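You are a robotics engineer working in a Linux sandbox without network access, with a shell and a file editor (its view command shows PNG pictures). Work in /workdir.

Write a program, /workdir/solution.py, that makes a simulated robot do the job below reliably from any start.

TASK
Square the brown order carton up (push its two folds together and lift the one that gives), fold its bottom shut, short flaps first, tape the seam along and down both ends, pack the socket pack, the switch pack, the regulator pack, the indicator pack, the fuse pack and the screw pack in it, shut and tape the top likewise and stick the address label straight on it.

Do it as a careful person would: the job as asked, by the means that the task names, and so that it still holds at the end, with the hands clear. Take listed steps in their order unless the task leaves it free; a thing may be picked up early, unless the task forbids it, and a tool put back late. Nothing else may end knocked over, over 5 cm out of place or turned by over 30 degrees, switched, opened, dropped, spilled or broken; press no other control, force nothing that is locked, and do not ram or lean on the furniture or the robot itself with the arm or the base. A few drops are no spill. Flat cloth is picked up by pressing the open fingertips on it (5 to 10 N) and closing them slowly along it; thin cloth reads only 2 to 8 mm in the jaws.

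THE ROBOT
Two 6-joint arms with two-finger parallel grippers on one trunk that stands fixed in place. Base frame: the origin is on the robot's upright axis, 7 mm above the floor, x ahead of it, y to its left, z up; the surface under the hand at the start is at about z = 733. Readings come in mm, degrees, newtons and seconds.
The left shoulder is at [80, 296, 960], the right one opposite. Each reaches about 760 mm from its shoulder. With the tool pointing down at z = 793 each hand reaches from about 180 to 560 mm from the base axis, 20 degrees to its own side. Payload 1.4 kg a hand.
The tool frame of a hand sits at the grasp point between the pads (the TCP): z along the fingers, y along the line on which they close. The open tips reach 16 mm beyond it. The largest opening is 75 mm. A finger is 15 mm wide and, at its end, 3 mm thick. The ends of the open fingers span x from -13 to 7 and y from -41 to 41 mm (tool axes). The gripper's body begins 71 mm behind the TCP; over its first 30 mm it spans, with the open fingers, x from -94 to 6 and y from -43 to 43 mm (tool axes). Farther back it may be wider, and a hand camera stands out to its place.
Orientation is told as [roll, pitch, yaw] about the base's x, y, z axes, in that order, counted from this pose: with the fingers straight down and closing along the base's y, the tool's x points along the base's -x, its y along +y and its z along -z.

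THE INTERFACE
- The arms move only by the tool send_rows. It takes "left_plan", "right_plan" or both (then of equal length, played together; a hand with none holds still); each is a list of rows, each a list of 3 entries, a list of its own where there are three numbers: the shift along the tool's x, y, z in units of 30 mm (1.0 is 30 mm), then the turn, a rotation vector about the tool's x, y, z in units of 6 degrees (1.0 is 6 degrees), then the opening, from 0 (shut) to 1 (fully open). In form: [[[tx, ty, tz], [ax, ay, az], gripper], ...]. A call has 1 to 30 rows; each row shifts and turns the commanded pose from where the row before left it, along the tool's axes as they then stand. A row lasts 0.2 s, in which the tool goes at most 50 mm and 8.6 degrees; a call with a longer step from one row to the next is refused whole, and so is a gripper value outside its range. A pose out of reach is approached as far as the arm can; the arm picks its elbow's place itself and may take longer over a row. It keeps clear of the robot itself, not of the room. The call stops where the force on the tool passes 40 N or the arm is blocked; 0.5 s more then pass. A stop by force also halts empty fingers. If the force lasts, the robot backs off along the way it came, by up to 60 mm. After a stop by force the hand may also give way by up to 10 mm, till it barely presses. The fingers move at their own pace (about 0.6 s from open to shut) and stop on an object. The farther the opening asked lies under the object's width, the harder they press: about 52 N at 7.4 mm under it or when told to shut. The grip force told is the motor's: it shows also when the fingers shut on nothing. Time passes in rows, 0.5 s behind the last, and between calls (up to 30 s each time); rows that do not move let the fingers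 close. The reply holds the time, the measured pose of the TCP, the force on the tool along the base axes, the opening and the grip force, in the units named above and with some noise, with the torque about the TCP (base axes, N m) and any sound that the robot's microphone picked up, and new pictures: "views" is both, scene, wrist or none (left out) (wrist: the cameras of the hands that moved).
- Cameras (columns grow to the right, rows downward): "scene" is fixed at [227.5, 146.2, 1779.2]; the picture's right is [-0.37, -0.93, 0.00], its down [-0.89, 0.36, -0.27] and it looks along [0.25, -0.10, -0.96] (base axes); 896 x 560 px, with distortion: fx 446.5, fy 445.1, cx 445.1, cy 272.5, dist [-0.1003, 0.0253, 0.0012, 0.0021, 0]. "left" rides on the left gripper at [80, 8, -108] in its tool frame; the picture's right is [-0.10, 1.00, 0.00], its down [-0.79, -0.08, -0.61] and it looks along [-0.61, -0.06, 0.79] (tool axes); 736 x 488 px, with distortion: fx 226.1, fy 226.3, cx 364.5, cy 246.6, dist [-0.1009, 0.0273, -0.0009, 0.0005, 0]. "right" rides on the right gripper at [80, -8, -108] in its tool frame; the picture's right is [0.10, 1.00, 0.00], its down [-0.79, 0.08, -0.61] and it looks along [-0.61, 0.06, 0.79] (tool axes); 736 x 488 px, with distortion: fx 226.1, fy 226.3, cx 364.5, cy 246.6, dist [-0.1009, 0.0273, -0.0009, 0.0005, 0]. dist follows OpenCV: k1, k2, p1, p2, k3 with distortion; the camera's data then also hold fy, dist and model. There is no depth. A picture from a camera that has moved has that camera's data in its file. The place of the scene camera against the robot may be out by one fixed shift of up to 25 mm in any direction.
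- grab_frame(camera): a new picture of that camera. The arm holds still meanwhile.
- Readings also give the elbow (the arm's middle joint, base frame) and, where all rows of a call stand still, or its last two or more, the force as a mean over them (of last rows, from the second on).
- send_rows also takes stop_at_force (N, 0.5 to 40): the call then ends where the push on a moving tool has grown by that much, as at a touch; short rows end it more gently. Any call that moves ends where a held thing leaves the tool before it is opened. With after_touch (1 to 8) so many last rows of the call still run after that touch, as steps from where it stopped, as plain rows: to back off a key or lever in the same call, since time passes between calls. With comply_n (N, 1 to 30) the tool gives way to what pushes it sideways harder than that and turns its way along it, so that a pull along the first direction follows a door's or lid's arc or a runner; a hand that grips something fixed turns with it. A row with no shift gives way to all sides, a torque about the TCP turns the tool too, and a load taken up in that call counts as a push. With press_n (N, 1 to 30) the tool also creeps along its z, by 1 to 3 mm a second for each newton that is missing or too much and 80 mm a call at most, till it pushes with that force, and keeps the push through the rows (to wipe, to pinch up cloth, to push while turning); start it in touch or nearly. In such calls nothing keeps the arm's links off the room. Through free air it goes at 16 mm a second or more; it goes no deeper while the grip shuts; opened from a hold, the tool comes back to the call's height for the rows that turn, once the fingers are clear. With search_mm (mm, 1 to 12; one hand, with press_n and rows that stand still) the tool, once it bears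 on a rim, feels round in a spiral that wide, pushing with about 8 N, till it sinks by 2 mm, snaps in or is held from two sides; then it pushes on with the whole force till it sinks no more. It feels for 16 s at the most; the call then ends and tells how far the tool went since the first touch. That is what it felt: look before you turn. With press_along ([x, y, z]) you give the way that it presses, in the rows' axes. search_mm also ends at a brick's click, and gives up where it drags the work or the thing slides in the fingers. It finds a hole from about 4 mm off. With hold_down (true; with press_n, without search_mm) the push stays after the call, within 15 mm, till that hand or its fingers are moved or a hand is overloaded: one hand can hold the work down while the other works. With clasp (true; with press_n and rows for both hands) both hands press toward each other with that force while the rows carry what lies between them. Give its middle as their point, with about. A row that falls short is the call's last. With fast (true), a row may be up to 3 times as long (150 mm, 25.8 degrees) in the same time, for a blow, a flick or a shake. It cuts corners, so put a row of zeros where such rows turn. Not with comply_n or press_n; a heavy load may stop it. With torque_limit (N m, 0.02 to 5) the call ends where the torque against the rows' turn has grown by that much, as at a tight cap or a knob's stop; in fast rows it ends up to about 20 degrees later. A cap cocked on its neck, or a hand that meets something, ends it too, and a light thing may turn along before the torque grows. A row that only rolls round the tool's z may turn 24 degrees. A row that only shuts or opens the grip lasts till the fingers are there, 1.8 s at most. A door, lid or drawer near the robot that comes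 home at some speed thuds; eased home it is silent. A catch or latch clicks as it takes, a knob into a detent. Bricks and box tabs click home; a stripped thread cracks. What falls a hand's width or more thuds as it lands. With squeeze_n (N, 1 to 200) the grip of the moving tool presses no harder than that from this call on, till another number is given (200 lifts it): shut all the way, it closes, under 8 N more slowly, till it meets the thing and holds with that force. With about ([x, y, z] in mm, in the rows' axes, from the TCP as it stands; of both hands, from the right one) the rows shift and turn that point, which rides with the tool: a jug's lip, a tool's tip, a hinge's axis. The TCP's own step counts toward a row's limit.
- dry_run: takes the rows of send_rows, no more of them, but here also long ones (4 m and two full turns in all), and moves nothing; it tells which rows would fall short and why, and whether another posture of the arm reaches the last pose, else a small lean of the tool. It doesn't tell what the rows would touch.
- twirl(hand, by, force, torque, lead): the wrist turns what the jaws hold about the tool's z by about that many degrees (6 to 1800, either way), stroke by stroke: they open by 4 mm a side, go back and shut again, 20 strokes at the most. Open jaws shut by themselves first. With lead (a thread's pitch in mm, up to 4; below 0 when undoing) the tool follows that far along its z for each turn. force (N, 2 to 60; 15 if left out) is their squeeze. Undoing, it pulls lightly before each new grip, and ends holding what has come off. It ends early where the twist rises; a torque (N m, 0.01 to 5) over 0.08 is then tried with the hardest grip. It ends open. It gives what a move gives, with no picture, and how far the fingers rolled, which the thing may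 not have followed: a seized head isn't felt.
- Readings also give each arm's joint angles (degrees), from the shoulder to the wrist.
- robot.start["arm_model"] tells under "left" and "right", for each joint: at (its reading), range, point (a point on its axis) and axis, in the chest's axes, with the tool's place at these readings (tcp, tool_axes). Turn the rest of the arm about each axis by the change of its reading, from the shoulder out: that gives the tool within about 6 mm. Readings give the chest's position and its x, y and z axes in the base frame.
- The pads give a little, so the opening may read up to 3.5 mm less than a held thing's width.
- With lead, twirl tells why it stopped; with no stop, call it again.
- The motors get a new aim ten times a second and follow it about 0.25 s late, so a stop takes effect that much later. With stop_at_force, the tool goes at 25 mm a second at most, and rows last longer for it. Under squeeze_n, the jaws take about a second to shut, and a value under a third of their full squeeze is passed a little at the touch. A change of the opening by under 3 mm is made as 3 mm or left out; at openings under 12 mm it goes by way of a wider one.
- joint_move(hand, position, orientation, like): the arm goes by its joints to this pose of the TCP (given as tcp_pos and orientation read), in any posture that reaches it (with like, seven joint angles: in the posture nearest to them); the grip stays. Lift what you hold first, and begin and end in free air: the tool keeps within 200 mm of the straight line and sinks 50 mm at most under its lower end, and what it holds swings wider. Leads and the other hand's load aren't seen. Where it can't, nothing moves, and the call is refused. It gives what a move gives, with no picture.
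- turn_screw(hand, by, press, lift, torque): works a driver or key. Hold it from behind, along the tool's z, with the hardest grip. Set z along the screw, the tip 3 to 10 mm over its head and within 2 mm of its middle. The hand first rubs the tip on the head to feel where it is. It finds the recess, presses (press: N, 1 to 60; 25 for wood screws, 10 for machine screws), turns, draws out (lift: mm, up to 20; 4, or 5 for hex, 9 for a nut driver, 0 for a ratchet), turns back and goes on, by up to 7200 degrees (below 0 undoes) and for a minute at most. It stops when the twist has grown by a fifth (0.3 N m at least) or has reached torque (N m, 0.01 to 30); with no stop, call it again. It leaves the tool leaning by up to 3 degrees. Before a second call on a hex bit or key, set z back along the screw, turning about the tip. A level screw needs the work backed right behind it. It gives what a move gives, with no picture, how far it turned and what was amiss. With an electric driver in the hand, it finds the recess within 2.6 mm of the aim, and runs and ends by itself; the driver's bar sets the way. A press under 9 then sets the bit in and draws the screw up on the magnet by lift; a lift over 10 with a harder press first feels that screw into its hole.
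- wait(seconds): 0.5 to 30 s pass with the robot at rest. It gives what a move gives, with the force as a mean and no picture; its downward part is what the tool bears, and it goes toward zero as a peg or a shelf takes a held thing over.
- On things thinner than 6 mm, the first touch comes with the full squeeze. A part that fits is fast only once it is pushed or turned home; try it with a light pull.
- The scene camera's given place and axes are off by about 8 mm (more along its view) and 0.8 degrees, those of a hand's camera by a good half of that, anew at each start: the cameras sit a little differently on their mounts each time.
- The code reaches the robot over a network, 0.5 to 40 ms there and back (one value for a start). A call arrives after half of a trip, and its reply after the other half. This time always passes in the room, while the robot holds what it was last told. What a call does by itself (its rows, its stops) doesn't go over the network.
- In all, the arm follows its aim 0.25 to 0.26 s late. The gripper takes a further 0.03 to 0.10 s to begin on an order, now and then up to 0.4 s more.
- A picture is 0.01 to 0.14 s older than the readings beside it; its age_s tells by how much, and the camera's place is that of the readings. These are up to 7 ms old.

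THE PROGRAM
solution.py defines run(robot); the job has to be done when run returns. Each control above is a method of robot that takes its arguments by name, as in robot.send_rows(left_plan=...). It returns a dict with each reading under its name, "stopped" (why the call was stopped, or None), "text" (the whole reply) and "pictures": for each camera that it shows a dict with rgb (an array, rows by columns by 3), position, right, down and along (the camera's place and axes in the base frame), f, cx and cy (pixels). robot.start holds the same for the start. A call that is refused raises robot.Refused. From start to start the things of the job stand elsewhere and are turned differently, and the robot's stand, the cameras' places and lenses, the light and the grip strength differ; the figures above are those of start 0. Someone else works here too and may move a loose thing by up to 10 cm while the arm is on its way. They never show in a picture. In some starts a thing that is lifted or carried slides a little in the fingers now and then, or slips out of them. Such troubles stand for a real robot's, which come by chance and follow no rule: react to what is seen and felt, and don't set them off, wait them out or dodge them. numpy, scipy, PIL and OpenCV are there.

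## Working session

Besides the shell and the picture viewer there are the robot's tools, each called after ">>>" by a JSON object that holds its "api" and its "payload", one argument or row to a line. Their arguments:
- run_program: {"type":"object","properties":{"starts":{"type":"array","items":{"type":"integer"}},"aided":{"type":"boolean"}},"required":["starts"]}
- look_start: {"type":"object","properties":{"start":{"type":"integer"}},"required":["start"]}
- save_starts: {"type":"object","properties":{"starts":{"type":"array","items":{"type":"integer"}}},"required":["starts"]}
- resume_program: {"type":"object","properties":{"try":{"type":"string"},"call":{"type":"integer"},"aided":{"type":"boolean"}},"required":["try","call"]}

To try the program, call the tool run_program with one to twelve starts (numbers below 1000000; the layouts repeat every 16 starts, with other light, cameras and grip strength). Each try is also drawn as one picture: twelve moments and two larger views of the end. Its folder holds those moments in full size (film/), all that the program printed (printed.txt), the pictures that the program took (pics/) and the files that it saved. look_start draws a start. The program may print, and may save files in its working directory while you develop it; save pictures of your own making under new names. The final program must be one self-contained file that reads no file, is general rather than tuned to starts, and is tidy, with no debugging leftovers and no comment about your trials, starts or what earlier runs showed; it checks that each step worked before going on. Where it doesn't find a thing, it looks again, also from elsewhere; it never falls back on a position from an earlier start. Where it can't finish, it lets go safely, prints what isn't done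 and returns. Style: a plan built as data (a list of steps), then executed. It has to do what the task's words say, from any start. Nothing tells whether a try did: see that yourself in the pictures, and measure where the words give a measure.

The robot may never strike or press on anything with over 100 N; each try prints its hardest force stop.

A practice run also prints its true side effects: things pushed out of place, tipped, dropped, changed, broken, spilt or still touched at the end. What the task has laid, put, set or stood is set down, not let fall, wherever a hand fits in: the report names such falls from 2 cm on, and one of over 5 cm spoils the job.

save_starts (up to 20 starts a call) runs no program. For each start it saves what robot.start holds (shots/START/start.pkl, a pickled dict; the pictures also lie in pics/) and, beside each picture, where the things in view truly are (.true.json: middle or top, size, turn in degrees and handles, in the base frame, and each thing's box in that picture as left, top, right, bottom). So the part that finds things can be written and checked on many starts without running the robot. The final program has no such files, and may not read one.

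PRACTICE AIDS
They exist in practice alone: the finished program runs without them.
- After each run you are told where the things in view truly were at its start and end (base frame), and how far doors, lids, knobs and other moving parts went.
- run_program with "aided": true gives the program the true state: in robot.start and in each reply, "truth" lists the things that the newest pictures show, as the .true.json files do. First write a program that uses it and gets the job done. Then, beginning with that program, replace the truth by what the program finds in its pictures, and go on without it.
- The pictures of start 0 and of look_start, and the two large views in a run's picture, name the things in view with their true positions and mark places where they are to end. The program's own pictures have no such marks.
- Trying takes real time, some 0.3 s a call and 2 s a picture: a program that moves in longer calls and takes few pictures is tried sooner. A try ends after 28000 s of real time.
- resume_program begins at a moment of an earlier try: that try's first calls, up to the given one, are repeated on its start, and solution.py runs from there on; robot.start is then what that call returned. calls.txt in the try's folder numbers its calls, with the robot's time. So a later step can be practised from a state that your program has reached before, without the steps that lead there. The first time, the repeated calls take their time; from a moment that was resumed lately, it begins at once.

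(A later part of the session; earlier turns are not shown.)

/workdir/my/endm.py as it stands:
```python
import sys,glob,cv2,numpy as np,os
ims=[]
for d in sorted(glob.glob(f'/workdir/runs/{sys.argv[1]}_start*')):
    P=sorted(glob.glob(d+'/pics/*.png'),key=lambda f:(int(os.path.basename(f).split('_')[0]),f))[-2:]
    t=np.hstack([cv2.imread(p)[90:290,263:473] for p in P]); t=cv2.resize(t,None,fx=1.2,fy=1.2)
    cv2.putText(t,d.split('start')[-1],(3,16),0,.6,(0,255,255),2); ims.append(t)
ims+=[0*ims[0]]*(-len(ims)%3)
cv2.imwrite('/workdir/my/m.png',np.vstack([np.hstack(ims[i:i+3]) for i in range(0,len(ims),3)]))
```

```bash
cd /workdir && wc -l src/*.py && diff -r my/old/src126 src | head -400
```

```text
   211 src/a_kin.py
   274 src/b_arm.py
   309 src/c_see.py
   317 src/d_world.py
   202 src/e_job.py
   597 src/f_things.py
   445 src/g_carton.py
   190 src/h_plan.py
  2545 total
diff -r my/old/src126/c_see.py src/c_see.py
151c151
<         if not colour or not spots:
---
>         if colour not in view.mask or not spots:
diff -r my/old/src126/d_world.py src/d_world.py
73a74,80
> def overturned_gun():
>     """The tape gun on its other side, where its grey plate hides much of the roll."""
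>     head, roll, _, handle = gun_shape()
>     plate = "grey", prism([(55, -30), (240, -42), (240, -25), (175, 28), (58, 28)], 0, 2)
>     return [(colour, (solid * (1, -1, -1) + 55 * EZ)[::-1, ::-1]) for colour, solid in (head, roll, plate, handle)]
> 
> 
181c188
<         layers = {colour: self.level + solid[..., 2].max() for colour, solid in thing.build(*thing.x[3:]) if colour}
---
>         layers = {colour: self.level + solid[..., 2].max() for colour, solid in thing.build(*thing.x[3:]) if colour in views[0].mask}
186a194
>         turns = (0, 90) if thing in self.packs else (0, 180) if thing.build is overturned_gun and len(views) > 2 else (0,)
188c196
<             for turn in (0, 90) if thing in self.packs else (0,):
---
>             for turn in turns:
196c204,206
<         fits, builds = [], pack_builds(thing.name) if thing in self.packs and len(views) > 2 else [thing.build]
---
>         fits, builds = [], [thing.build]
>         if len(views) > 2 and thing is not self.feeder:
>             builds = [gun_shape, overturned_gun] if thing is self.gun else pack_builds(thing.name)
diff -r my/old/src126/e_job.py src/e_job.py
21a22
>         self.taped = False
diff -r my/old/src126/f_things.py src/f_things.py
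157a158,191
> def budge(job, hand, thing, ways, outcome):
>     """Moves a thing on the table by a stroke of the fingers, and finds it again; tells whether it has moved."""
>     if min(map(job.arm[hand].slack, ways)) < -10:
>         raise Trouble(f"the {thing.name} is out of reach")
>     before = thing.pose()[0]
>     job.approach(thing, **{hand: ways[0].but(grip=75)})
>     ways = [way.but(thing.pose()[0] - before) for way in ways]
>     job.travel(**{hand: ways[0]})
>     job.move(10, **{hand: ways[1:]})
>     thing.x += outcome
>     job.jaws(hand, 75)
>     job.find(thing, job.views(hand))
>     return norm(thing.pose()[0] - before) > 15
> 
> 
> def drag(job, hand, thing, middle, beside, pulls, push, pitches):
>     """Pulls a thing nearer with a finger's pad near the middle of its top."""
>     line, height = unit((middle - shoulder(hand)) * (1, 1, 0)), middle[2] - job.world.level
> 
>     def stroke(pull, pitch, roll):
>         """Flat fingers bear with a pad only when they are open, the lower one beside the thing."""
>         R, (c, s) = aim(bearing(line), pitch, roll), cs(pitch)
>         grip = (height - 6) / c if pitch < 50 else 0
>         spot = middle + 2 * EZ + ((grip * s - beside) * line if grip else 6 * unit(pull))
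>         top = Way(spot, R, TIP + np.sign(R[2, 1]) * grip / 2 * EY, grip)
>         force = push * (unit(pull) / 3 - EZ)
>         return [top.but(40 * EZ - 30 * line), top.but(10 * EZ), top, top.but(force=-push * EZ),
>                 top.but(pull / 8, force=force), top.but(pull, force=force), top.but(pull), top.but(pull + 45 * EZ)]
> 
>     ways = job.easiest(hand, stroke, [(pull, pitch, roll) for pull in pulls for pitch in pitches
>                                       for roll in ((90, -90) if pitch < 80 else (0,))], enough=12)
>     return budge(job, hand, thing, ways, ways[-2].point - ways[2].point)
> 
> 
176a211
>     retrieve_gun(job)
197a233
>     retrieve_gun(job)
209a246,378
> # ---------------------------------------------------------------- a tape gun that has fallen
> 
> # Held this near its end, the handle can swing through between the fingers.
> PIVOT = vec(-8, 0, 22)
> 
> 
> def righting(job, x):
>     """How easy it is to take an overturned gun at that place and to raise it until the hand is level;
>     and the grasp and the ways for that."""
>     scene, (origin, axes) = job.scene(job.world.gun), job.world.pose(x)
>     top = origin + axes @ PIVOT + 275 * EZ
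>     outward = bearing(top - shoulder("right"))
>     level = Way(top, aim(outward + np.clip(wrap(x[2] - outward), -30, 30), 12), grip=0)
> 
>     def rated(lean, pitch, later):
>         grasp = Way(PIVOT, rot(EX, lean) @ aim(0, pitch), grip=20)
>         ways = [squared(grasp).on(origin, axes).but(60 * EZ, grip=0), Way(top, aim(x[2], later), grip=0), level]
>         ease = grasp_ease(job, "right", grasp, x, scene)
>         between = [a.toward(b, t) for a, b in zip(ways, ways[1:]) for t in (0, .5, 1)]
>         return ease if ease < 0 else min(ease, job.ease("right", between, scene)), (grasp, ways)
> 
>     return first_good(itertools.starmap(rated, itertools.product((0, 15, -15), (78, 90, 66, 55, 46), (12, 50, 80))), 8)
> 
> 
> def right_gun(job):
>     """Raises the gun by its handle in loose jaws, so that it swings over; then sets it down on its other side."""
>     arm, gun, (grasp, ways) = job.right, job.world.gun, righting(job, job.world.gun.x)[1]
>     seats = [Way(PIVOT, aim(180, pitch), grip=20) for pitch in (105, 93, 117, 129)]
>     straddle(job, "right", gun, grasp)
>     job.jaws("right", 0, 8, squeeze_n=14)
>     if not holds(arm, grasp.grip + 4):
>         raise Trouble(f"the jaws closed to {arm.width:.0f} mm on the {gun.name}")
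>     job.move(10, 3, right=[way.but(force=gun.weight[0] * EZ) for way in ways])
>     job.jaws("right", 0, 6, squeeze_n=200)
>     gun.build, gun.holder, gun.source = gun_shape, arm, gun.x
>     views = job.views("right")
> 
>     def rated(seat):
>         gun.grasp, gun.x = seat, np.zeros(3)
>         return refine(gun, views, job.world.things, (20, 14, 8, 4), vec(12, 12, 8)), gun.seat().but(grip=20)
> 
>     (fit, gun.grasp), gun.x = first_good(map(rated, seats), 1), np.zeros(3)
>     print('  !swung %.2f' % fit, gun.grasp.p, bearing((-gun.grasp.R[0, 2], -gun.grasp.R[2, 2])), arm.width, terr(gun, now()))  #DEV
>     gun.grasp = gun.grasp if fit > .15 else seats[0]
>     reseat(gun)
>     check_hold(gun)
>     _, gun.source = berth(job, "right", gun, [gun.grasp], TAPING, range(72, 289, 12), 30)
>     put(job, gun, gun.source)
>     job.find(gun, job.views("right"))
> 
> 
> def roll_middle(gun, x):
>     return next(solid for colour, solid in gun.parts(x) if colour == "amber")[1].mean(0)
> 
> 
> def swung(gun, x, turn):
>     """The gun's place after a turn about its roll."""
>     middle = roll_middle(gun, x)
>     return vec(*(middle + rot(EZ, turn) @ (x - middle))[:2], x[2] + turn)
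> 
> 
> def swing_stroke(job, turn):
>     """A finger's stroke that pushes the handle round."""
>     gun, side = job.world.gun, np.sign(turn)
> 
>     def stroke(pitch, roll):
>         def way(t, off):
>             origin, axes = job.world.pose(swung(gun, gun.x, t * turn))
>             point = origin + axes @ (-15, side * off, 22)
>             return Way(point, aim(bearing(point - shoulder("right")), pitch, roll), TIP, 0)
> 
>         ways = [way(0, 48), *(way(t, 18) for t in np.linspace(0, 1, 7)), way(1, 40)]
>         return [ways[0].but(55 * EZ), *ways, ways[-1].but(55 * EZ)]
> 
>     return job.easiest("right", stroke, itertools.product((80, 65, 52, 42, 34), (0, 90, -90)), gun, enough=10)
> 
> 
> def coaxings(job):
>     """The pulls, each with a turn after it, for which the gun has room; and how far each falls short of the best."""
>     world, gun = job.world, job.world.gun
>     gap = gaps([*world.solids(gun), *world.brinks()])
>     needed = np.minimum(8, gap(gun.corners()))
>     pulls = [far * heading(azimuth) for far in (40, 80, 120) for azimuth in range(0, 360, 15)]
> 
>     def clear(x):
>         return (gap(gun.corners(x)) >= needed).all()
> 
>     for pull in [NOTHING] + [pull for pull in pulls if all(clear(gun.x + t * pull) for t in (.25, .5, .75, 1))]:
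>         for turns in (range(0, 181, 15), range(0, -181, -15)):
>             stretch = 0
>             for turn, x in zip(turns, itertools.takewhile(clear, (swung(gun, gun.x + pull, turn) for turn in turns))):
>                 line = (x - shoulder("right"))[:2]
>                 stretch = max(stretch, norm(line) - 560)
>                 amiss = max(70, abs(norm(line) - 400)) + max(25, abs(wrap(x[2] - bearing(line))))
>                 if turn or pull.any():
>                     yield amiss + stretch + .2 * norm(pull) + .1 * abs(turn), pull, turn, x
> 
> 
> def coax_gun(job):
>     """Pulls the gun by its roll or pushes its handle round, towards a place where the handle is easy to take."""
>     gun, scene = job.world.gun, job.scene(job.world.gun)
> 
>     def rated(amiss, pull, turn, x):
>         if not pull.any() and job.ease("right", swing_stroke(job, turn), scene) < -5:
>             return -np.inf, None
>         easy = max(grasp_ease(job, "right", grasp.but(-40 * EX), x, scene) for grasp in CARRYING) > 8
>         return 60 * easy - amiss, (pull, turn)
> 
>     _, plan = first_good(itertools.starmap(rated, sorted(coaxings(job), key=lambda plan: plan[0])[:40]), 0)
>     if plan is None:
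>         raise Trouble(f"the {gun.name} is hemmed in")
>     pull, turn = plan
>     print('  !coax', gun.x, pull, turn)  #DEV
>     if pull.any():
>         drag(job, "right", gun, roll_middle(gun, gun.x), 60, [pull], 13, (38, 32, 45, 60, 80))
>     else:
>         budge(job, "right", gun, swing_stroke(job, turn), swung(gun, gun.x, turn) - gun.x)
>     job.find(gun, job.behold(gun) + job.overview())
> 
> 
> def retrieve_gun(job):
>     """Sees to it that the gun lies roll up where the hand can take it."""
>     gun = job.world.gun
>     for _ in range(6):
>         if gun.build is gun_shape and gun_grasps(job):
>             return
>         if gun.build is overturned_gun and righting(job, gun.x)[0] > 0:
>             right_gun(job)
>         else:
>             coax_gun(job)
>     raise Trouble(f"the {gun.name} cannot be taken up")
> 
> 
268,272c437,438
< def tug(job, pack, push, pitches):
<     """Pulls a pack nearer with a finger's pad on its top; tells whether it came along."""
<     (*sides, height), (middle, axes), line = size_of(pack), pack.pose(), from_shoulder(pack)
<     beside = 1 / max(abs(unit(line) @ axes)[:2] / (vec(*sides) / 2 + 6))
<     pulls = free_pulls(job, pack)
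---
> def tug(job, pack, *manner):
>     (*sides, height), (middle, axes), pulls = size_of(pack), pack.pose(), free_pulls(job, pack)
275,297c441,442
< 
<     def stroke(pull, pitch, roll):
<         """Flat fingers bear with a pad only when they are open, the lower one beside the pack."""
<         R, (c, s) = aim(bearing(line), pitch, roll), cs(pitch)
<         grip = (height - 6) / c if pitch < 50 else 0
<         spot = middle + (height + 2) * EZ + ((grip * s - beside) * unit(line) if grip else 6 * unit(pull))
<         top = Way(spot, R, TIP + np.sign(R[2, 1]) * grip / 2 * EY, grip)
<         drag = push * (unit(pull) / 3 - EZ)
<         return [top.but(40 * EZ - 30 * unit(line)), top.but(10 * EZ), top, top.but(force=-push * EZ),
<                 top.but(pull / 8, force=drag), top.but(pull, force=drag), top.but(pull), top.but(pull + 45 * EZ)]
< 
<     ways = job.easiest("left", stroke, [(pull, pitch, roll) for pull in pulls[:15] for pitch in pitches
<                                         for roll in ((90, -90) if pitch < 80 else (0,))], enough=12)
<     if min(map(job.left.slack, ways)) < -10:
<         raise Trouble(f"the {pack.name} is out of reach")
<     job.approach(pack, left=ways[0].but(grip=75))
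<     ways = [way.but(pack.pose()[0] - middle) for way in ways]
<     job.travel(left=ways[0])
<     job.move(10, left=ways[1:])
<     pack.x[:2] += (ways[-1].point - ways[2].point)[:2]
<     job.jaws("left", 75)
<     job.find(pack, job.views("left"))
<     return norm(pack.pose()[0] - middle) > 15
---
>     beside = 1 / max(abs(unit(from_shoulder(pack)) @ axes)[:2] / (vec(*sides) / 2 + 6))
>     return drag(job, "left", pack, middle + height * EZ, beside, pulls[:15], *manner)
diff -r my/old/src126/g_carton.py src/g_carton.py
359c359
< def tape_seam(job):
---
> def roll_tape(job):
423a424
>     job.taped, carton.x[6:] = cut and silence <= 7, 90
425d425
<     carton.x[6:] = 90
427a428,436
> 
> 
> def tape_seam(job):
>     """Lays the tape, unless an earlier attempt came as far as cutting it, and looks at it."""
>     world, carton = job.world, job.world.carton
>     if job.taped:
>         park_gun(job)
>     else:
>         roll_tape(job)
429a439
>     stuck, job.taped = job.taped, False
433c443
<     if silence > 7 or not cut:
---
>     if not stuck:
```

```bash
cd /workdir && cat src/f_things.py | sed -n 1,245p
```

```text
# ---------------------------------------------------------------- taking things and setting them down

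def hover(way):
    return way.but(38 * EZ - 30 * way.R[:, 2], grip=min(75, way.grip + 36))


def squared(grasp):
    """The grasp once the jaws have shut: they turn the thing until its sides lie flat on the pads."""
    across = grasp.R[:, 1]
    return grasp.but(R=from_rotvec(np.degrees(cross(across, across.round()))) @ grasp.R)


def grasp_ease(job, hand, grasp, x, scene):
    way = grasp.on(*job.world.pose(x)).but(grip=min(75, grasp.grip + 20))
    ease = job.ease(hand, [way, hover(way)], scene)
    return ease if ease < 0 else min(ease, job.ease(hand, [way.but(8 * EZ)], scene, 0))


def usable(job, hand, thing, grasps, *places, least=5):
    """Those grasps that suit the thing where it lies and at these places, the easy ones first."""
    scene = job.scene(thing)
    eases = [min([grasp_ease(job, hand, grasp, thing.x, scene),
                  *(grasp_ease(job, hand, squared(grasp), x, scene) for x in places)]) for grasp in grasps]
    return [grasps[i] for i in sorted(range(len(grasps)), key=lambda i: -min(eases[i], 12)) if eases[i] >= least]


def holds(arm, width):
    return -5 < arm.width - width < 4.5


def reseat(thing):
    """Tells the arm where the weight and the bulk of what it holds now are."""
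    seat, (weight, middle) = thing.seat(), thing.weight
    thing.holder.load = weight, (middle - seat.p) @ seat.R
    thing.holder.cargo = np.column_stack([(thing.bulk[:, :3] - seat.p) @ seat.R, thing.bulk[:, 3]])


def part_with(thing):
    """Notes that the thing is out of the hand, about where the hand had it."""
    origin, axes = thing.pose()
    thing.holder.unload()
    thing.holder, thing.x = None, vec(*origin[:2], bearing(axes[:, 0]))


def straddle(job, hand, thing, grasp):
    """Brings the open jaws down on either side of the thing."""
    job.approach(thing, **{hand: hover(grasp.on(*thing.pose()))})
    way = grasp.on(*thing.pose())
    job.move(14, **{hand: [hover(way).but(-20 * EZ), way.but(grip=min(75, way.grip + 20))]})
    trace('reach', *(job.arm[hand].point() - way.point))  #DEV
    return way


def take(job, hand, thing, grasp, squeeze):
    """Takes a thing up; if a finger comes down on something, the hand first rises and looks again."""
    arm, way = job.arm[hand], straddle(job, hand, thing, grasp)
    if arm.point()[2] - way.point[2] > 8:
        print('  !landed', arm.point() - way.point)  #DEV
        job.move(14, **{hand: hover(way)})
        way = straddle(job, hand, thing, grasp)
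    job.jaws(hand, 0, 6, squeeze_n=squeeze)
    miss = arm.point() - way.point  #DEV
    if not holds(arm, grasp.grip):
        raise Trouble(f"the jaws closed to {arm.width:.0f} mm on the {thing.name}")
    thing.holder, thing.grasp, thing.source, thing.x = arm, squared(grasp), thing.x, np.zeros(3)
    reseat(thing)
    job.move(14, **{hand: hover(way).but(grip=0)})
    print('   took', thing.name, 'miss', miss, 'width', arm.width, terr(thing, now()))  #DEV
    check_hold(thing)


def check_hold(thing):
    if not holds(thing.holder, thing.grasp.grip):
        raise Trouble(f"the {thing.name} has slipped")


def gauge_seat(job, thing, views, least=0):
    """Measures how the thing sits between the jaws."""
    before = thing.x.copy()
    fit = refine(thing, views, job.world.things, (14, 8, 4, 3), vec(6, 6, 5))
    note(job.world, thing, before, fit)  #DEV
    if fit < .15:
        thing.x = before
    reseat(thing)
    if fit < least or (abs(thing.x) > (10, 10, 7.5)).any():
        raise Trouble(f"the {thing.name} has slid in the jaws")


def release(job, thing, play):
    """Opens the jaws by so much."""
    arm = thing.holder
    check_hold(thing)
    part_with(thing)
    job.jaws(arm.hand, 0, 1)
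    job.jaws(arm.hand, min(75, thing.grasp.grip + play), squeeze_n=200)


def carry(job, hand, goal):
    """Low and level, so that what may slip has not far to fall; or else by any free way."""
    arm, other, scene = job.arm[hand], job.other(hand), job.scene()
    for up in (0, 30, 45):
        ways = [arm.goal.toward(goal, t).but(up * EZ) for t in np.linspace(0, 1, 21)]
        if all(arm.slack(way) > 1 and min(scene.room(spheres), apart(spheres, other.balls(other.goal)) - 20) > 15
               for way in ways for spheres in [arm.balls(way)]):
            return job.convey(hand, job.straight(22, 4.5, **{hand: [ways[0], ways[-1], goal]})[hand])
    return job.travel(**{hand: goal})


def put(job, thing, x):
    """Sets a thing down; if it hangs askew and keeps the hand up, a loose grip lets it settle."""
    hand, way = thing.holder.hand, thing.seat().but(grip=0).on(*job.world.pose(x))
    carry(job, hand, hover(way).but(grip=0))
    job.move(12, **{hand: [way.but(30 * EZ), way.but(4 * EZ), way.but(EZ), way.but(-2 * EZ)]})
    print('   down', job.arm[hand].point() - way.point, terr(thing, now()))  #DEV
    if job.arm[hand].point()[2] - way.point[2] > 12:
        job.jaws(hand, 0, 10, squeeze_n=6)
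        print('  !settled', job.arm[hand].point() - way.point, job.arm[hand].width, terr(thing, now()))  #DEV
    if norm(job.arm[hand].point() - way.point) > 45:
        raise Trouble(f"the {thing.name} does not come down")
    release(job, thing, 20)
    job.move(20, **{hand: hover(way).but(grip=None)})


def berths(job, hand, thing, turns, room):
    """Free places for the thing within the hand's reach: first those with that much room around them."""
    world = job.world
    gap, inside = gaps([*work_zone(job), *world.solids(thing)]), gaps(world.brinks())
    outline = np.vstack([np.linspace(solid[0], np.roll(solid[0], 1, 0), 4).reshape(-1, 3) for _, solid in thing.build()])
    places = []
    for azimuth, turn in itertools.product(SIDE[hand] * np.arange(-24, 80, 3), turns):
        middles, axes = shoulder(hand) + np.arange(220, 530, 12)[:, None] * heading(azimuth), rot(EZ, azimuth + turn)
        free = np.minimum(gap(middles[:, None] + outline @ axes.T).min(1), inside(middles + axes @ thing.weight[1]) - 25)
        places += [(-min(had, room), -k, abs(azimuth), *middle[:2], azimuth + turn)
                   for k, (middle, had) in enumerate(zip(middles, free)) if had >= 8]
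    return [vec(*place[3:]) for place in sorted(places)]


def removals(job, hand, thing, grasps, later, turns, room):
    """Pairs of one of the grasps and a free place to take the thing to, at which one of the later grasps suits."""
    scene = job.scene(thing)
    for least, x in itertools.product((9, 5), berths(job, hand, thing, turns, room)):
        if grasps and any(grasp_ease(job, hand, grasp, x, scene) >= least + 2 for grasp in later):
            yield from ((grasp, x) for grasp in grasps[:4] if grasp_ease(job, hand, squared(grasp), x, scene) >= least)


def berth(job, hand, thing, *terms):
    for removal in removals(job, hand, thing, *terms):
        return removal
    raise Trouble(f"there is no free place for the {thing.name}")


def in_the_way(job, thing):
    return gaps(work_zone(job))(thing.corners()).min() < 2


def budge(job, hand, thing, ways, outcome):
    """Moves a thing on the table by a stroke of the fingers, and finds it again; tells whether it has moved."""
    if min(map(job.arm[hand].slack, ways)) < -10:
        raise Trouble(f"the {thing.name} is out of reach")
    before = thing.pose()[0]
    job.approach(thing, **{hand: ways[0].but(grip=75)})
    ways = [way.but(thing.pose()[0] - before) for way in ways]
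    job.travel(**{hand: ways[0]})
    job.move(10, **{hand: ways[1:]})
    thing.x += outcome
    job.jaws(hand, 75)
    job.find(thing, job.views(hand))
    return norm(thing.pose()[0] - before) > 15


def drag(job, hand, thing, middle, beside, pulls, push, pitches):
    """Pulls a thing nearer with a finger's pad near the middle of its top."""
    line, height = unit((middle - shoulder(hand)) * (1, 1, 0)), middle[2] - job.world.level

    def stroke(pull, pitch, roll):
        """Flat fingers bear with a pad only when they are open, the lower one beside the thing."""
        R, (c, s) = aim(bearing(line), pitch, roll), cs(pitch)
        grip = (height - 6) / c if pitch < 50 else 0
        spot = middle + 2 * EZ + ((grip * s - beside) * line if grip else 6 * unit(pull))
        top = Way(spot, R, TIP + np.sign(R[2, 1]) * grip / 2 * EY, grip)
        force = push * (unit(pull) / 3 - EZ)
        return [top.but(40 * EZ - 30 * line), top.but(10 * EZ), top, top.but(force=-push * EZ),
                top.but(pull / 8, force=force), top.but(pull, force=force), top.but(pull), top.but(pull + 45 * EZ)]

    ways = job.easiest(hand, stroke, [(pull, pitch, roll) for pull in pulls for pitch in pitches
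                                      for roll in ((90, -90) if pitch < 80 else (0,))], enough=12)
    return budge(job, hand, thing, ways, ways[-2].point - ways[2].point)


# ---------------------------------------------------------------- the tape gun

# To carry the gun, the hand's camera is on the side of the handle's end; to tape, on that of the roll.
CARRYING = [Way(vec(along, 0, 24), aim(0, pitch), grip=20) for pitch, along in ((90, 30), (78, 32), (66, 35), (55, 38))]
TAPING = [Way(vec(35, 0, 24), aim(180, 105), grip=20)]


def gun_grasps(job, *places):
    """The grasps that suit the gun; if none of the usual ones suits well, also those that lean another way."""
    usual = CARRYING + TAPING
    leaning = [Way(vec(30, 0, 24), aim(180, pitch), grip=20) for pitch in (90, 78, 118)]
    leaning += [grasp.but(3 * EZ, R=rot(EX, lean) @ grasp.R) for lean in (15, -15) for grasp in usual]
    suiting = partial(usable, job, "right", job.world.gun)
    return suiting(usual, *places) or suiting(usual + leaning, *places, least=0)


def park_gun(job):
    """Leaves the gun beside the work, turned so that the hand can take it for taping."""
    gun = job.world.gun
    retrieve_gun(job)
    if not in_the_way(job, gun) and usable(job, "right", gun, TAPING):
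        return
    grasp, x = berth(job, "right", gun, gun_grasps(job), TAPING, range(72, 289, 12), 30)
    print('  park', x)  #DEV
    take_gun(job, grasp)
    put(job, gun, x)
    job.find(gun, job.views("right"))


def take_gun(job, grasp):
    gun = job.world.gun
    if grasp not in CARRYING + TAPING: print('  !leaning', grasp.R[:, 2] * 100)  #DEV
    try:
        take(job, "right", gun, grasp, 200)
    finally:
        if job.gun_home is None and gun.holder:
            job.gun_home = gun.source


def return_gun(job):
    gun = job.world.gun
    retrieve_gun(job)
    if not usable(job, "right", gun, gun_grasps(job, job.gun_home)):
        grasp, x = berth(job, "right", gun, gun_grasps(job), CARRYING[2:3], (90, -90, 78, -78), 30)
        take_gun(job, grasp)
        put(job, gun, x)
    for grasp in gun_grasps(job, job.gun_home)[:1]:
        take_gun(job, grasp)
        put(job, gun, job.gun_home)
        job.find(gun, job.views("right"))
    if norm((gun.x - job.gun_home)[:2]) > 20 or abs(wrap(gun.x[2] - job.gun_home[2])) > 10:
        raise Trouble("the tape gun is not back in its place")
```

```bash
cd /workdir && cat src/e_job.py src/h_plan.py
```

```text
# ---------------------------------------------------------------- getting about and looking

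HOME = (-10, 0, 90, 60, 90, 0)
VIAS = [HOME, (-30, 10, 90, 10, 60, 0), (15, -10, 80, 50, 90, 0)]
# Postures that show the table from many sides, so that the arms' own errors come out.
SURVEY = [(12, 14, 147, -34, 43, 58), (52, -16, 136, 17, 110, 49), (4, 30, 101, -8, 24, 91), (4, 36, 91, 79, 55, 77),
          (-23, 27, 110, 73, 64, 33), (21, 30, 83, 39, 51, 13), (-19, 40, 78, 67, 26, -78), (-34, -12, 142, -5, 22, -67),
          (-23, 9, 137, -21, 48, -63), (23, 30, 87, 55, 52, -107), (44, -15, 137, 49, 116, -108)]
OVERVIEW = [(20, -8, 112, 60, 128, -96), (40, 9, 70, 79, 119, -101), (1, 14, 50, 78, 118, -79)]
GUN_PACE = 28, 4.5


class Job(Rig):
    """The robot together with what it knows of the room."""

    def __init__(self, robot):
        super().__init__(robot)
        self.world = World(self.arm)
        self.station = self.gun_home = None
        self.taped = False

    def other(self, hand):
        return self.right if hand == "left" else self.left

    def scene(self, *without):
        return Scene([BODY, self.world.tabletop(0, 900, -1700, 50, -60, 0), *self.world.solids(*without)])

    def ease(self, hand, ways, scene, skip=TIP_BALLS):
        """How well some poses suit the arm: the least of its room and of twice its joints' slack."""
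        arm = self.arm[hand]
        ease = 2 * min(map(arm.slack, ways))
        return ease - 100 if ease < 0 else min(ease, *(scene.room(arm.balls(way)[skip:ARM_BALLS]) for way in ways))

    def easiest(self, hand, make, options, *without, enough=16):
        """Of the options for a function that makes ways, the first that suits well, or else the best."""
        scene = self.scene(*without)
        ease, ways = first_good(((self.ease(hand, ways, scene), ways) for ways in itertools.starmap(make, options)), enough)
        if ease < 8 or VERBOSE: print('  !ease', hand, round(ease))  #DEV
        return ways

    def easiest_pair(self, make, shared, options, *without, enough=16):
        """The same for both hands, which also have to agree on one of the shared options."""
        scene = self.scene(*without)

        def pair(choice):
            eases, ways = zip(*(first_good(((self.ease(hand, ways, scene), ways) for option in options
                                            for ways in [make(hand, choice, *option)]), enough) for hand in HANDS))
            return min(eases), dict(zip(HANDS, ways))

        ease, ways = first_good(map(pair, shared), enough)
        if ease < 8 or VERBOSE: print('  !ease', round(ease), [(w[0].point, round(-57 * math.asin(w[0].R[2, 2]))) for w in ways.values()])  #DEV
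        return ways

    def route(self, hand, goal, others):
        """The shortest chain of joint moves that keeps clear of the room and of the other arm's balls."""
        arm, scene = self.arm[hand], self.scene()
        ends = [arm.goal.but(force=NOTHING), goal]
        vias = [end.but(up * EZ - back * end.R[:, 2]) for end in ends for up, back in ((35, 0), (70, 0), (150, 0), (40, 80))]
        vias += [arm.posture(arm.joints(end) - (0, lift, 0, 0, 0, 0)) for end in ends for lift in (9, 20, 45)]
        nodes = ends + [via.but(grip=goal.grip) for via in vias + list(map(arm.posture, VIAS)) if arm.slack(via) > 1]
        joints = list(map(arm.joints, nodes))

        def rooms(way):
            grip = goal.grip if norm(way.p - arm.goal.p) > 70 else None
            spheres = arm.balls(way.but(grip=grip))
            return vec(*scene.rooms(spheres), apart(spheres, others) - 15, arm.leeway(arm.joints(way), grip) + 8)

        tight = [(end.p, np.minimum(rooms(end), 16) - 4) for end in ends]

        def needed(way):
            return np.minimum(22, np.min([had + .12 * norm(way.p - p) for p, had in tight], 0))

        @lru_cache(None)
        def spare(i, j):
            ways = map(arm.posture, np.linspace(joints[i], joints[j], 3 + int(length(i, j) / 3)))
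            return min((rooms(way) - needed(way)).min() for way in ways)

        def length(i, j):
            return norm((joints[i] - joints[j]) * (1, 1, 1, .6, .5, .4))

        chains = [(0, *between, 1) for count in range(3) for between in itertools.permutations(range(2, len(nodes)), count)]
        chains.sort(key=lambda stops: sum(map(length, stops, stops[1:])) + 5 * len(stops))
        best = first_good(((min(map(spare, stops, stops[1:])), stops) for stops in chains), 0)
        if best[0] < 0 or tight[1][1].min() < 1: print('  !route', hand, round(best[0]), best[1], [round(t[1].min()) + 4 for t in tight], goal.point)  #DEV
        if best[0] < -25:
            raise Trouble(f"the {hand} hand has no free way")
        return [nodes[i] for i in best[1][1:]]

    def crossing(self, hand, path):
        """The numbers of those ways of a path at which the tape gun hangs low over the feeder."""
        world, arm = self.world, self.arm[hand]
        if world.gun.holder is not arm:
            return []
        gap, cargoes = gaps([world.feeder.corners()]), np.array([arm.balls(way)[ARM_BALLS:] for way in path])
        low = (gap(cargoes[..., :3]) < cargoes[..., 3]) & (cargoes[..., 2] < world.level + 230)
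        return list(np.flatnonzero(low.any(1)))

    def convey(self, hand, path):
        """Plays a path. The tape gun may sag in the jaws, so it crosses the feeder in short stages;
        if its nose is held back there, it eases off and crosses higher."""
        arm, over, done = self.arm[hand], self.crossing(hand, path), 0
        for stop in over[1::2]:
            self.play({hand: path[done:stop]})
            done, nose = stop, arm.cargo[-1, :3]
            lags = [norm((way.p + way.R @ nose - arm.point(nose))[:2]) for way in path[:stop]]
            trace('nose', stop, round(lags[-1]))  #DEV
            if lags[-1] > 30:
                print("The tape gun touched the label feeder.")
                back, beyond = max(0, np.argmin(lags) - 1), min(over[-1] + 1, len(path) - 1)
                high = [arm.posture(arm.joints(way) - (0, 20, 0, 0, 0, 0)) for way in path[back:beyond + 1]]
                return self.swing(*GUN_PACE, **{hand: [path[back], *high, *path[beyond:]]})
        return self.play({hand: path[done:]})

    def travel(self, **goals):
        """Through free air; both hands go at once where they cannot meet."""
        where = {hand: arm.balls(arm.goal) for hand, arm in self.arm.items()}
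        paths = {}
        for hand in sorted(goals, key=lambda hand: -apart(self.arm[hand].balls(goals[hand]), where[self.other(hand).hand])):
            arm = self.arm[hand]
            pace = GUN_PACE if arm.load[0] > 2 else (38, 6.8)
            paths[hand] = arm.swing(self.route(hand, goals[hand], where[self.other(hand).hand]), *pace)
            where[hand] = arm.balls(goals[hand])
        both = len(paths) == 2 and not any(itertools.starmap(self.crossing, paths.items()))
        if both and all(apart(*(self.arm[hand].balls(path[min(i, len(path) - 1)]) for hand, path in paths.items())) > 40
                        for i in range(max(map(len, paths.values())))):
            self.play(paths)
        else:
            for hand, path in paths.items():
                self.convey(hand, path)
        for hand in goals:
            if norm(self.arm[hand].point() - self.arm[hand].goal.point) > 18:
                raise Trouble(f"the {hand} hand is held up")

    def go_home(self, *hands):
        self.travel(**{hand: self.arm[hand].posture(HOME) for hand in hands})

    def shoot(self, *hands):
        pictures = self.pictures(hands)
        return [View(pictures[hand], self.arm[hand], self.other(hand)) for hand in hands]

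    def views(self, *hands):
        return self.world.balance(self.shoot(*hands))

    def gaze(self, hand, target):
        """A pose from which the hand's camera looks down on the target."""
        line = (target - shoulder(hand)) * (1, 1, 0)
        radius = np.clip(norm(line) - 310, 150, 280)
        eye = shoulder(hand) * (1, 1, 0) + unit(line) * radius + (self.world.level + 390) * EZ
        return Way(eye, aim(bearing(line), min(76, bearing((norm(line) - radius, eye[2] - target[2])) + 16)), CAMERA, 75)

    def behold(self, thing):
        """Views of a thing from both empty hands."""
        hands = [hand for hand, arm in self.arm.items() if not arm.load[0]]
        self.travel(**{hand: self.gaze(hand, thing.corners().mean(0)) for hand in hands})
        return self.views(*hands)

    def overview(self):
        views, hands = [], [hand for hand, arm in self.arm.items() if not arm.load[0]]
        for q in OVERVIEW:
            self.travel(**{hand: self.arm[hand].posture(q, 75) for hand in hands})
            views += self.views(*hands)
        return views

    def find(self, thing, views=None):
        """Finds a thing in these views, or from over it, or else from all round."""
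        if not any(self.world.find(thing, look()) for look in
                   [lambda: views] * bool(views) + [partial(self.behold, thing), self.overview]):
            raise Trouble(f"the {thing.name} is nowhere to be seen")

    def approach(self, thing, **goals):
        """Goes to poses beside a thing and makes sure that the thing is still there; gives the views from there."""
        before = thing.x.copy()
        self.travel(**goals)
        views = self.views(*goals)
        if self.world.find(thing, views, False):
            return views
        self.find(thing)
        if abs(thing.x - before)[:3].max() > 15:
            raise Trouble(f"the {thing.name} lies elsewhere now")
        self.travel(**goals)
        return self.views(*goals)


def survey(job):
    views = []
    job.swing(**{hand: arm.posture(HOME, 75) for hand, arm in job.arm.items()})
    for q in SURVEY + OVERVIEW:
        job.swing(**{hand: arm.posture(q) for hand, arm in job.arm.items()})
        views += job.shoot(*HANDS)
    job.world.survey(views)
    job.station = choose_station(job.world)
    for arm in job.arm.values():
        arm.rest()


def choose_station(world):
    """Where the carton is worked on: between the arms, well on the table and clear of the feeder."""
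    edge = world.corner[:2] @ cs(world.corner[2]) / cs(world.corner[2])[0]
    x = np.clip(edge + 110, 425, 460)
    return vec(x, max(10, *(y + 305 - max(0, far - x - 100) for far, y, _ in world.feeder.corners())), 0)


# ---------------------------------------------------------------- the label

LABEL_SPOT = vec(28, 0, UPRIGHT_RIM + 2 * BOARD)


def label_place(job):
    """The first place to the left at which the carton leaves the tape gun's own place free."""
    gun, carton = job.world.gun, job.world.carton
    gap = gaps([gun.corners(job.gun_home)])
    places = [vec(job.station[0], y, 0, *carton.x[3:]) for y in range(0, 161, 20)]
    return max(places, key=lambda x: min(45, gap(carton.corners(x)).min()))[:3]


def label_pose(views, origin, axes):
    """Where the label's middle lies in a plane and how it is turned there, if it is there."""
    spots = patch(60, 85)
    chart = np.mean([(lookup(view.rgb, view.project(origin + spots @ axes.T)) / view.grey).min(-1) for view in views], 0)
    dark, light = np.percentile(chart, (40, 92))
    white = cv2.morphologyEx(np.uint8(chart > .45 * dark + .55 * light), cv2.MORPH_CLOSE, np.ones((9, 9)))
    patches = cv2.findContours(white, cv2.RETR_EXTERNAL, cv2.CHAIN_APPROX_SIMPLE)[0]
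    for middle, size, turn in map(cv2.minAreaRect, patches):
        if min(size) > 30: print('   label at', vec(*middle) + spots[0, 0, :2], '%.1f' % wrap(turn, 90), vec(*size), '%.1f %.1f' % (dark, light))  #DEV
        if light > 1.3 * dark and 60 < min(size) < 92 and 85 < max(size) < 140:
            return spots[0, 0] + vec(*middle, wrap(turn, 90))
    return None


def peel_label(job):
    feeder = job.world.feeder

    def peel(pitch):
        return [Way(vec(along - 57, 0, 75.5 + up), aim(0, pitch, 90), TIP, grip).on(*feeder.pose())
                for along, up, grip in ((-36, 58, 75), (-25, 0, 10 + pitch), (15, 2, 10 + pitch), (15, 6, 0), (13, 15, 0),
                                        (9, 25, 0), (0, 35, 0), (-15, 50, 0), (-25, 70, 0), (-25, 150, 0))]

    options = [(20,), (28,), (36,), (44,)]
    job.approach(feeder, right=job.easiest("right", peel, options)[0])
    ways = job.easiest("right", peel, options)
    job.move(8, right=ways[:3])
    if not attempt(job, "pinch the label", lambda job: job.jaws("right", 0)) or job.right.width > 4:
        job.move(3, right=ways[2].but(-7 * ways[2].R[:, 2], grip=job.right.width + 4))
        job.jaws("right", 0)
    job.move(5, right=ways[3:])
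    job.right.load, job.right.cargo = (.02, TIP), vec((0, 0, 45, 40), (0, 0, 85, 40))


def dab(job, along, push):
    """Ways that bring a left fingertip down on the label, so far from its middle."""
    way = Way(LABEL_SPOT + (0, along, 1), aim(-50, 50), PAD, 0).on(*job.world.carton.pose())
    return [way.but(15 * EZ), way, way.but(force=-push * EZ), way, way.but(15 * EZ)]


def lay_label(job):
    """Peels the label off, sees how it hangs in the jaws, lays it straight on the carton and pins it there."""
    carton, seat = job.world.carton, NOTHING

    def held(back, up, grip=0):
        axes = rot(EZ, -seat[2])
        point = LABEL_SPOT - axes @ vec(seat[0], 38 + back, -up)
        return Way(point, axes @ aim(90, 30, 90), TIP, grip).on(*carton.pose())

    if not job.right.load[0]:
        peel_label(job)
    job.approach(carton, left=Way(LABEL_SPOT + (0, 170, 210), aim(-33, 45, 45), CAMERA, 0).on(*carton.pose()),
                 right=held(0, 130))
    job.move(8, right=held(0, 85))
    slope = carton.pose()[1] @ rot(EX, -33)
    seat = label_pose(job.views("left"), job.right.point(TIP) + 40 * slope[:, 1], slope)
    if seat is None:
        job.right.unload()
        raise Trouble("the label is not in the jaws")
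    job.move(8, right=[held(0, 85), held(0, 8)])
    job.right.cargo = job.right.cargo[:0]
    job.travel(left=dab(job, 32, 0)[0].but(25 * EZ))
    job.move(6, left=dab(job, 32, 5) + dab(job, 7, 8)[:3])
    job.jaws("right", 11)
    job.right.unload()
    job.move(4, right=held(60, 8, 11))
    job.move(right=held(90, 50, 11))
    job.move(8, left=dab(job, 7, 0)[3:])


def rub_label(job):
    carton = job.world.carton
    ways = [way for along in (-12, -30, -47, 12, 30, 47) for way in dab(job, along, 5)]
    job.travel(left=ways[0])
    job.move(8, left=ways + [ways[-1].but(35 * EZ)])
    views = job.behold(carton)
    job.find(carton, views)
    origin, axes = carton.pose()
    pose = label_pose(views, origin + axes @ LABEL_SPOT, axes)
    if pose is None or abs(pose[2]) > 6:
        raise Trouble("the label does not lie straight on the carton")


# ---------------------------------------------------------------- the plan

def station(job):
    return job.station


def closing(end):
    return [(f"set the carton for the {end} flaps", bring_carton, station),
            (f"fold the short {end} flaps", fold_flaps, True),
            (f"turn the carton for the {end} seam", bring_carton, tape_place),
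            (f"fold the long {end} flaps", fold_flaps, False),
            (f"tape the {end} seam", tape_seam)]


def make_plan():
    return [("survey the table", survey),
            ("move the tape gun aside", park_gun),
            ("move the packs aside", gather_packs, True),
            ("slide the flat carton to the middle", slide_flat),
            ("bring the packs within reach", gather_packs, False),
            ("square the carton up", square_up),
            ("stand the carton bottom up", roll_over, LYING),
            *closing("bottom"),
            ("set the carton straight", bring_carton, station),
            ("tip the carton on its side", roll_over, UPTURNED),
            ("stand the carton on its bottom", roll_over, TIPPED),
            *((f"pack the {name}", stow, name) for name in PACKS),
            *closing("top"),
            ("set the carton for the label", bring_carton, label_place),
            ("put the tape gun back", return_gun),
            ("lay the address label on", lay_label),
            ("press the label down", rub_label),
            ("take the hands away", Job.go_home, *HANDS)]


def retreat(job, arm):
    """A pose a little above the hand's present one and, where it can be, back along its fingers."""
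    if arm.goal.p[2] > job.world.level + 320:
        return arm.goal
    back = NOTHING if arm.load[0] else 35 * arm.goal.R[:, 2]
    ways = [arm.goal.but(shift) for shift in (25 * EZ - back, 35 * EZ, 35 * EZ + 20 * EX, NOTHING)]
    return max(ways, key=lambda way: min(2, arm.slack(way)))


def let_go(job):
    """After some trouble: eases off, backs away, sets down what is held and looks at everything anew."""
    world = job.world
    held = {thing.holder.hand: thing for thing in world.things if thing.holder}
    for hand, thing in list(held.items()):
        if job.arm[hand].width < thing.grasp.grip - 8:
            part_with(held.pop(hand))
    for arm in job.arm.values():
        arm.rest()
    job.move(**{hand: arm.goal.but(grip=arm.width + 15 if hand not in held and arm.width > arm.grip + 5 else None)
                for hand, arm in job.arm.items()})
    job.move(15, **{hand: retreat(job, arm) for hand, arm in job.arm.items()})
    job.anchor()
    for thing in held.values():
        put(job, thing, thing.source)
    views = job.behold(world.carton) + job.overview()
    for thing in world.things:
        world.find(thing, views)


def attempt(job, title, *actions):
    try:
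        for action in actions:
            action(job)
    except Trouble as trouble:
        print(f"{title}: {trouble}")
        return False
    return True


def carry_out(job, step):
    title, action, *arguments = step

    def act(job):
        action(job, *arguments)

    return attempt(job, title, act) or any(attempt(job, title, let_go, act) for _ in range(TRIES - 1))


TRIES = 6


def run(robot):
    job, plan = Job(robot), make_plan()
    for i, step in enumerate(plan):
        if not carry_out(job, step):
            attempt(job, "let go", let_go)
            print("Not done:", "; ".join(title for title, *_ in plan[i:]))
            return
```

```bash
cd /workdir && sed -n 340,445p src/g_carton.py; cat my/mk.py; cat my/ma.sh; python3 my/endm.py 126
```

```text
    job.world.loose = ()
    job.world.carton.x[4:] = np.minimum(job.world.carton.x[4:], 90)


# ---------------------------------------------------------------- taping

ROLLER = vec(233, -33, 30)


def tape_shows(world, views):
    """Whether a strip of deeper colour than the card runs all along the seam."""
    origin, axes = world.carton.pose()
    spots = origin + patch(55, 85, rim(world) + 2 * BOARD) @ axes.T
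    depth = hue_image(np.mean([lookup(view.rgb, view.project(spots)) / view.grey for view in views], 0))[..., 1]
    seam, card = depth[:, 47:64].mean(1), np.median(depth[:, [0, -1]])
    trace('strip %.2f' % (seam.min() - card))  #DEV
    return seam.min() > card + .12


def roll_tape(job):
    """Holds the long flaps shut with the left hand and rolls tape up one end, along the seam and down the other."""
    world, carton, gun = job.world, job.world.carton, job.world.gun
    top = rim(world) + 2 * BOARD

    def roller(along, up, lean, push=NOTHING, across=0):
        c, s = cs(lean)
        seat, axes = gun.seat(), np.array([(0, -s, -c), (0, -c, s), (-1, 0, 0)]).T
        return Way(vec(across, along, top + up), axes @ seat.R, (ROLLER - seat.p) @ seat.R, 0, push).on(*carton.pose())

    def roll(stops, push):
        """Rolls from stop to stop, and notes at each whether tape was heard to come off the roll."""
        origin, axes = carton.pose()
        across = 0
        for along, up, lean in stops:
            off = (job.right.point() - origin) @ axes - (0, along, top + up)
            across = np.clip(across - .5 * off[0], -10, 10)
            give = abs(unit(push)) * np.clip(off, -9, 9)
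            stuck = norm(off - give) > 19
            job.move(5, 2, right=roller(along + give[1], up + give[2], lean, push / (1 + stuck), across))
            trace('roll', along, up, *((job.right.point() - origin) @ axes - (0, along, top + up)))  #DEV
            if abs((job.right.point() - origin) @ axes - (0, along, top + up)).max() > 30:
                raise Trouble("the roller left the seam")
            rips.append("rip" in job.heard)
            job.heard = ""

    def astride(up, grip, push):
        return Way(vec(0, 20, top + 2 + up), aim(-90, 37), PAD, grip, -push * EZ).on(*carton.pose())

    def aside(along, azimuth, pitch, twist):
        way = Way(vec(60, along, top + 2), aim(azimuth - carton.x[2], pitch, twist), TIP, 0).on(*carton.pose())
        return [way.but(25 * EZ), way, way.but(force=-12 * EZ)]

    place_carton(job, tape_place(job), 24, 8)
    park_gun(job)
    take_gun(job, TAPING[0])
    before = carton.x.copy()
    views = job.approach(carton, left=job.gaze("left", carton.pose()[0] + top * EZ), right=roller(-165, 0, 8))
    gauge_seat(job, gun, views, .22)
    if abs(carton.x - before).max() < 5:
        carton.x = before
    job.travel(left=astride(85, 75, 0))
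    job.move(8, left=[astride(35, 75, 0), astride(22, 60, 4), astride(10, 52, 8), astride(0, 49, 14)])
    print('   shut', job.left.point() - job.left.goal.point, angles())  #DEV
    if abs(job.left.point()[2] - job.left.goal.point[2]) > 10:
        raise Trouble("the long flaps do not shut")

    job.heard, rips, wall = "", [], LONG + 13
    job.move(10, right=roller(-140, -52, 10))
    job.move(5, 2, right=roller(-wall, -52, 10, EY))
    roll([(-wall, up, 12.5 + up / 20) for up in range(-52, -9, 7)], 4.5 * EY)
    job.move(5, 2, right=[roller(-wall, -10, 12), roller(-129, 8, 12), roller(-118, 19, 12), roller(-102, 18, 12),
                          roller(-102, 13, 12, -EZ)])
    roll([(along, 13, 17 + along / 20) for along in range(-102, -20, 6)], -5 * EZ)
    job.move(10, left=[astride(0, 49, 0), astride(25, 0, 0).but(20 * carton.pose()[1][:, 1])])
    hold = job.easiest("left", aside, [(20, -80, 35, -90), (50, -90, 35, -90), (70, -95, 35, -90)])
    job.move(12, left=hold)
    roll([(along, 13, 22 + .27 * along) for along in range(-21, 106, 6)], -5 * EZ)
    job.move(5, 2, right=[roller(107, 13, 50), roller(122, 19, 53), roller(139, 8, 56), roller(138, -17, 56),
                          roller(wall, -17, 56, -EY)])
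    roll([(wall, up, 56) for up in range(-18, -55, -6)], -4.5 * EY)
    job.move(5, 2, right=[roller(wall, -54, 48, -2 * EY), roller(wall + 1, -54, 40, -2 * EY), roller(wall + 5, -54, 34),
                          roller(150, -45, 40), roller(150, 45, 40)])
    silence, cut = np.diff(np.flatnonzero([True, *rips, True])).max(), "snap" in job.heard
    print('   tape', sum(rips), silence, cut)  #DEV
    job.taped, carton.x[6:] = cut and silence <= 7, 90
    job.move(12, left=[hold[1], hold[0].but(30 * EZ)])
    job.go_home("left")
    put(job, gun, gun.source)


def tape_seam(job):
    """Lays the tape, unless an earlier attempt came as far as cutting it, and looks at it."""
    world, carton = job.world, job.world.carton
    if job.taped:
        park_gun(job)
    else:
        roll_tape(job)
    views = job.behold(carton)
    job.find(carton, views)
    stuck, job.taped = job.taped, False
    if not tape_shows(world, views):
        carton.x[6:], world.loose = 55, (6, 7)
        raise Trouble("no tape lies along the seam")
    if not stuck:
        raise Trouble("the tape has not stuck all the way")
    settle(job)
"""mk.py [last=N] [tries=N] [from=run_start:step,...] [extra=file] [mock=layouts] | final"""
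import sys,pickle,base64,glob,subprocess
A=dict(a.split('=') if '=' in a else (a,1) for a in sys.argv[1:])
s=''.join(open(f).read() for f in sorted(glob.glob('/workdir/src/*.py')))
if 'final' in A:
    s=''.join(l for l in s.splitlines(True) if not l.rstrip().endswith('#DEV')); compile(s,'s','exec'); open('/workdir/solution.py','w').write(s); sys.exit()
s+=open('/workdir/my/dev.py').read()+'LAST=%s\n'%A.get('last',99)
if 'tries' in A: s+='TRIES=%s\n'%A['tries']
if 'first' in A: s+='FIRST=%s\n'%A['first']
if 'extra' in A: s+=open('/workdir/my/'+A['extra']).read()
for k in A['from'].split(',') if 'from' in A else []:
    r,i=k.split(':'); st=[x for x in pickle.load(open(f'/workdir/runs/{r}/log.pkl','rb'))['states'] if x['next']==int(i)][0]
    s+='STATES.append(%r)\n'%base64.b64encode(pickle.dumps(st)); print('resume',r,'call',st['n'])
compile(s,'s','exec'); open('/workdir/solution.py','w').write(s)
if 'mock' in A: subprocess.run('OMP_NUM_THREADS=1 timeout 500 python3 /workdir/my/mock.py '+A['mock'].replace(',',' '),shell=True)
#!/bin/bash
# mock on all layouts, two at once
cd /workdir/my; python3 mk.py tries=3 "$@" || exit 1
export OMP_NUM_THREADS=1 N=60
timeout 560 python3 mock.py 0 1 2 3 4 5 6 7 > /tmp/ma0.txt 2>&1 & timeout 560 python3 mock.py 8 9 10 11 12 13 14 15 > /tmp/ma1.txt 2>&1; wait
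cat /tmp/ma0.txt /tmp/ma1.txt | grep -vE "slot|park |draw |l20|l5-c|l6-c|l8-c|l9-c|r4-c|r5-c|took|down |stage|route right -[1-5] |== end" | tr '\n' ' ' | sed 's/--- layout/\n/g; s/  */ /g' | cut -c1-${W:-330}
```

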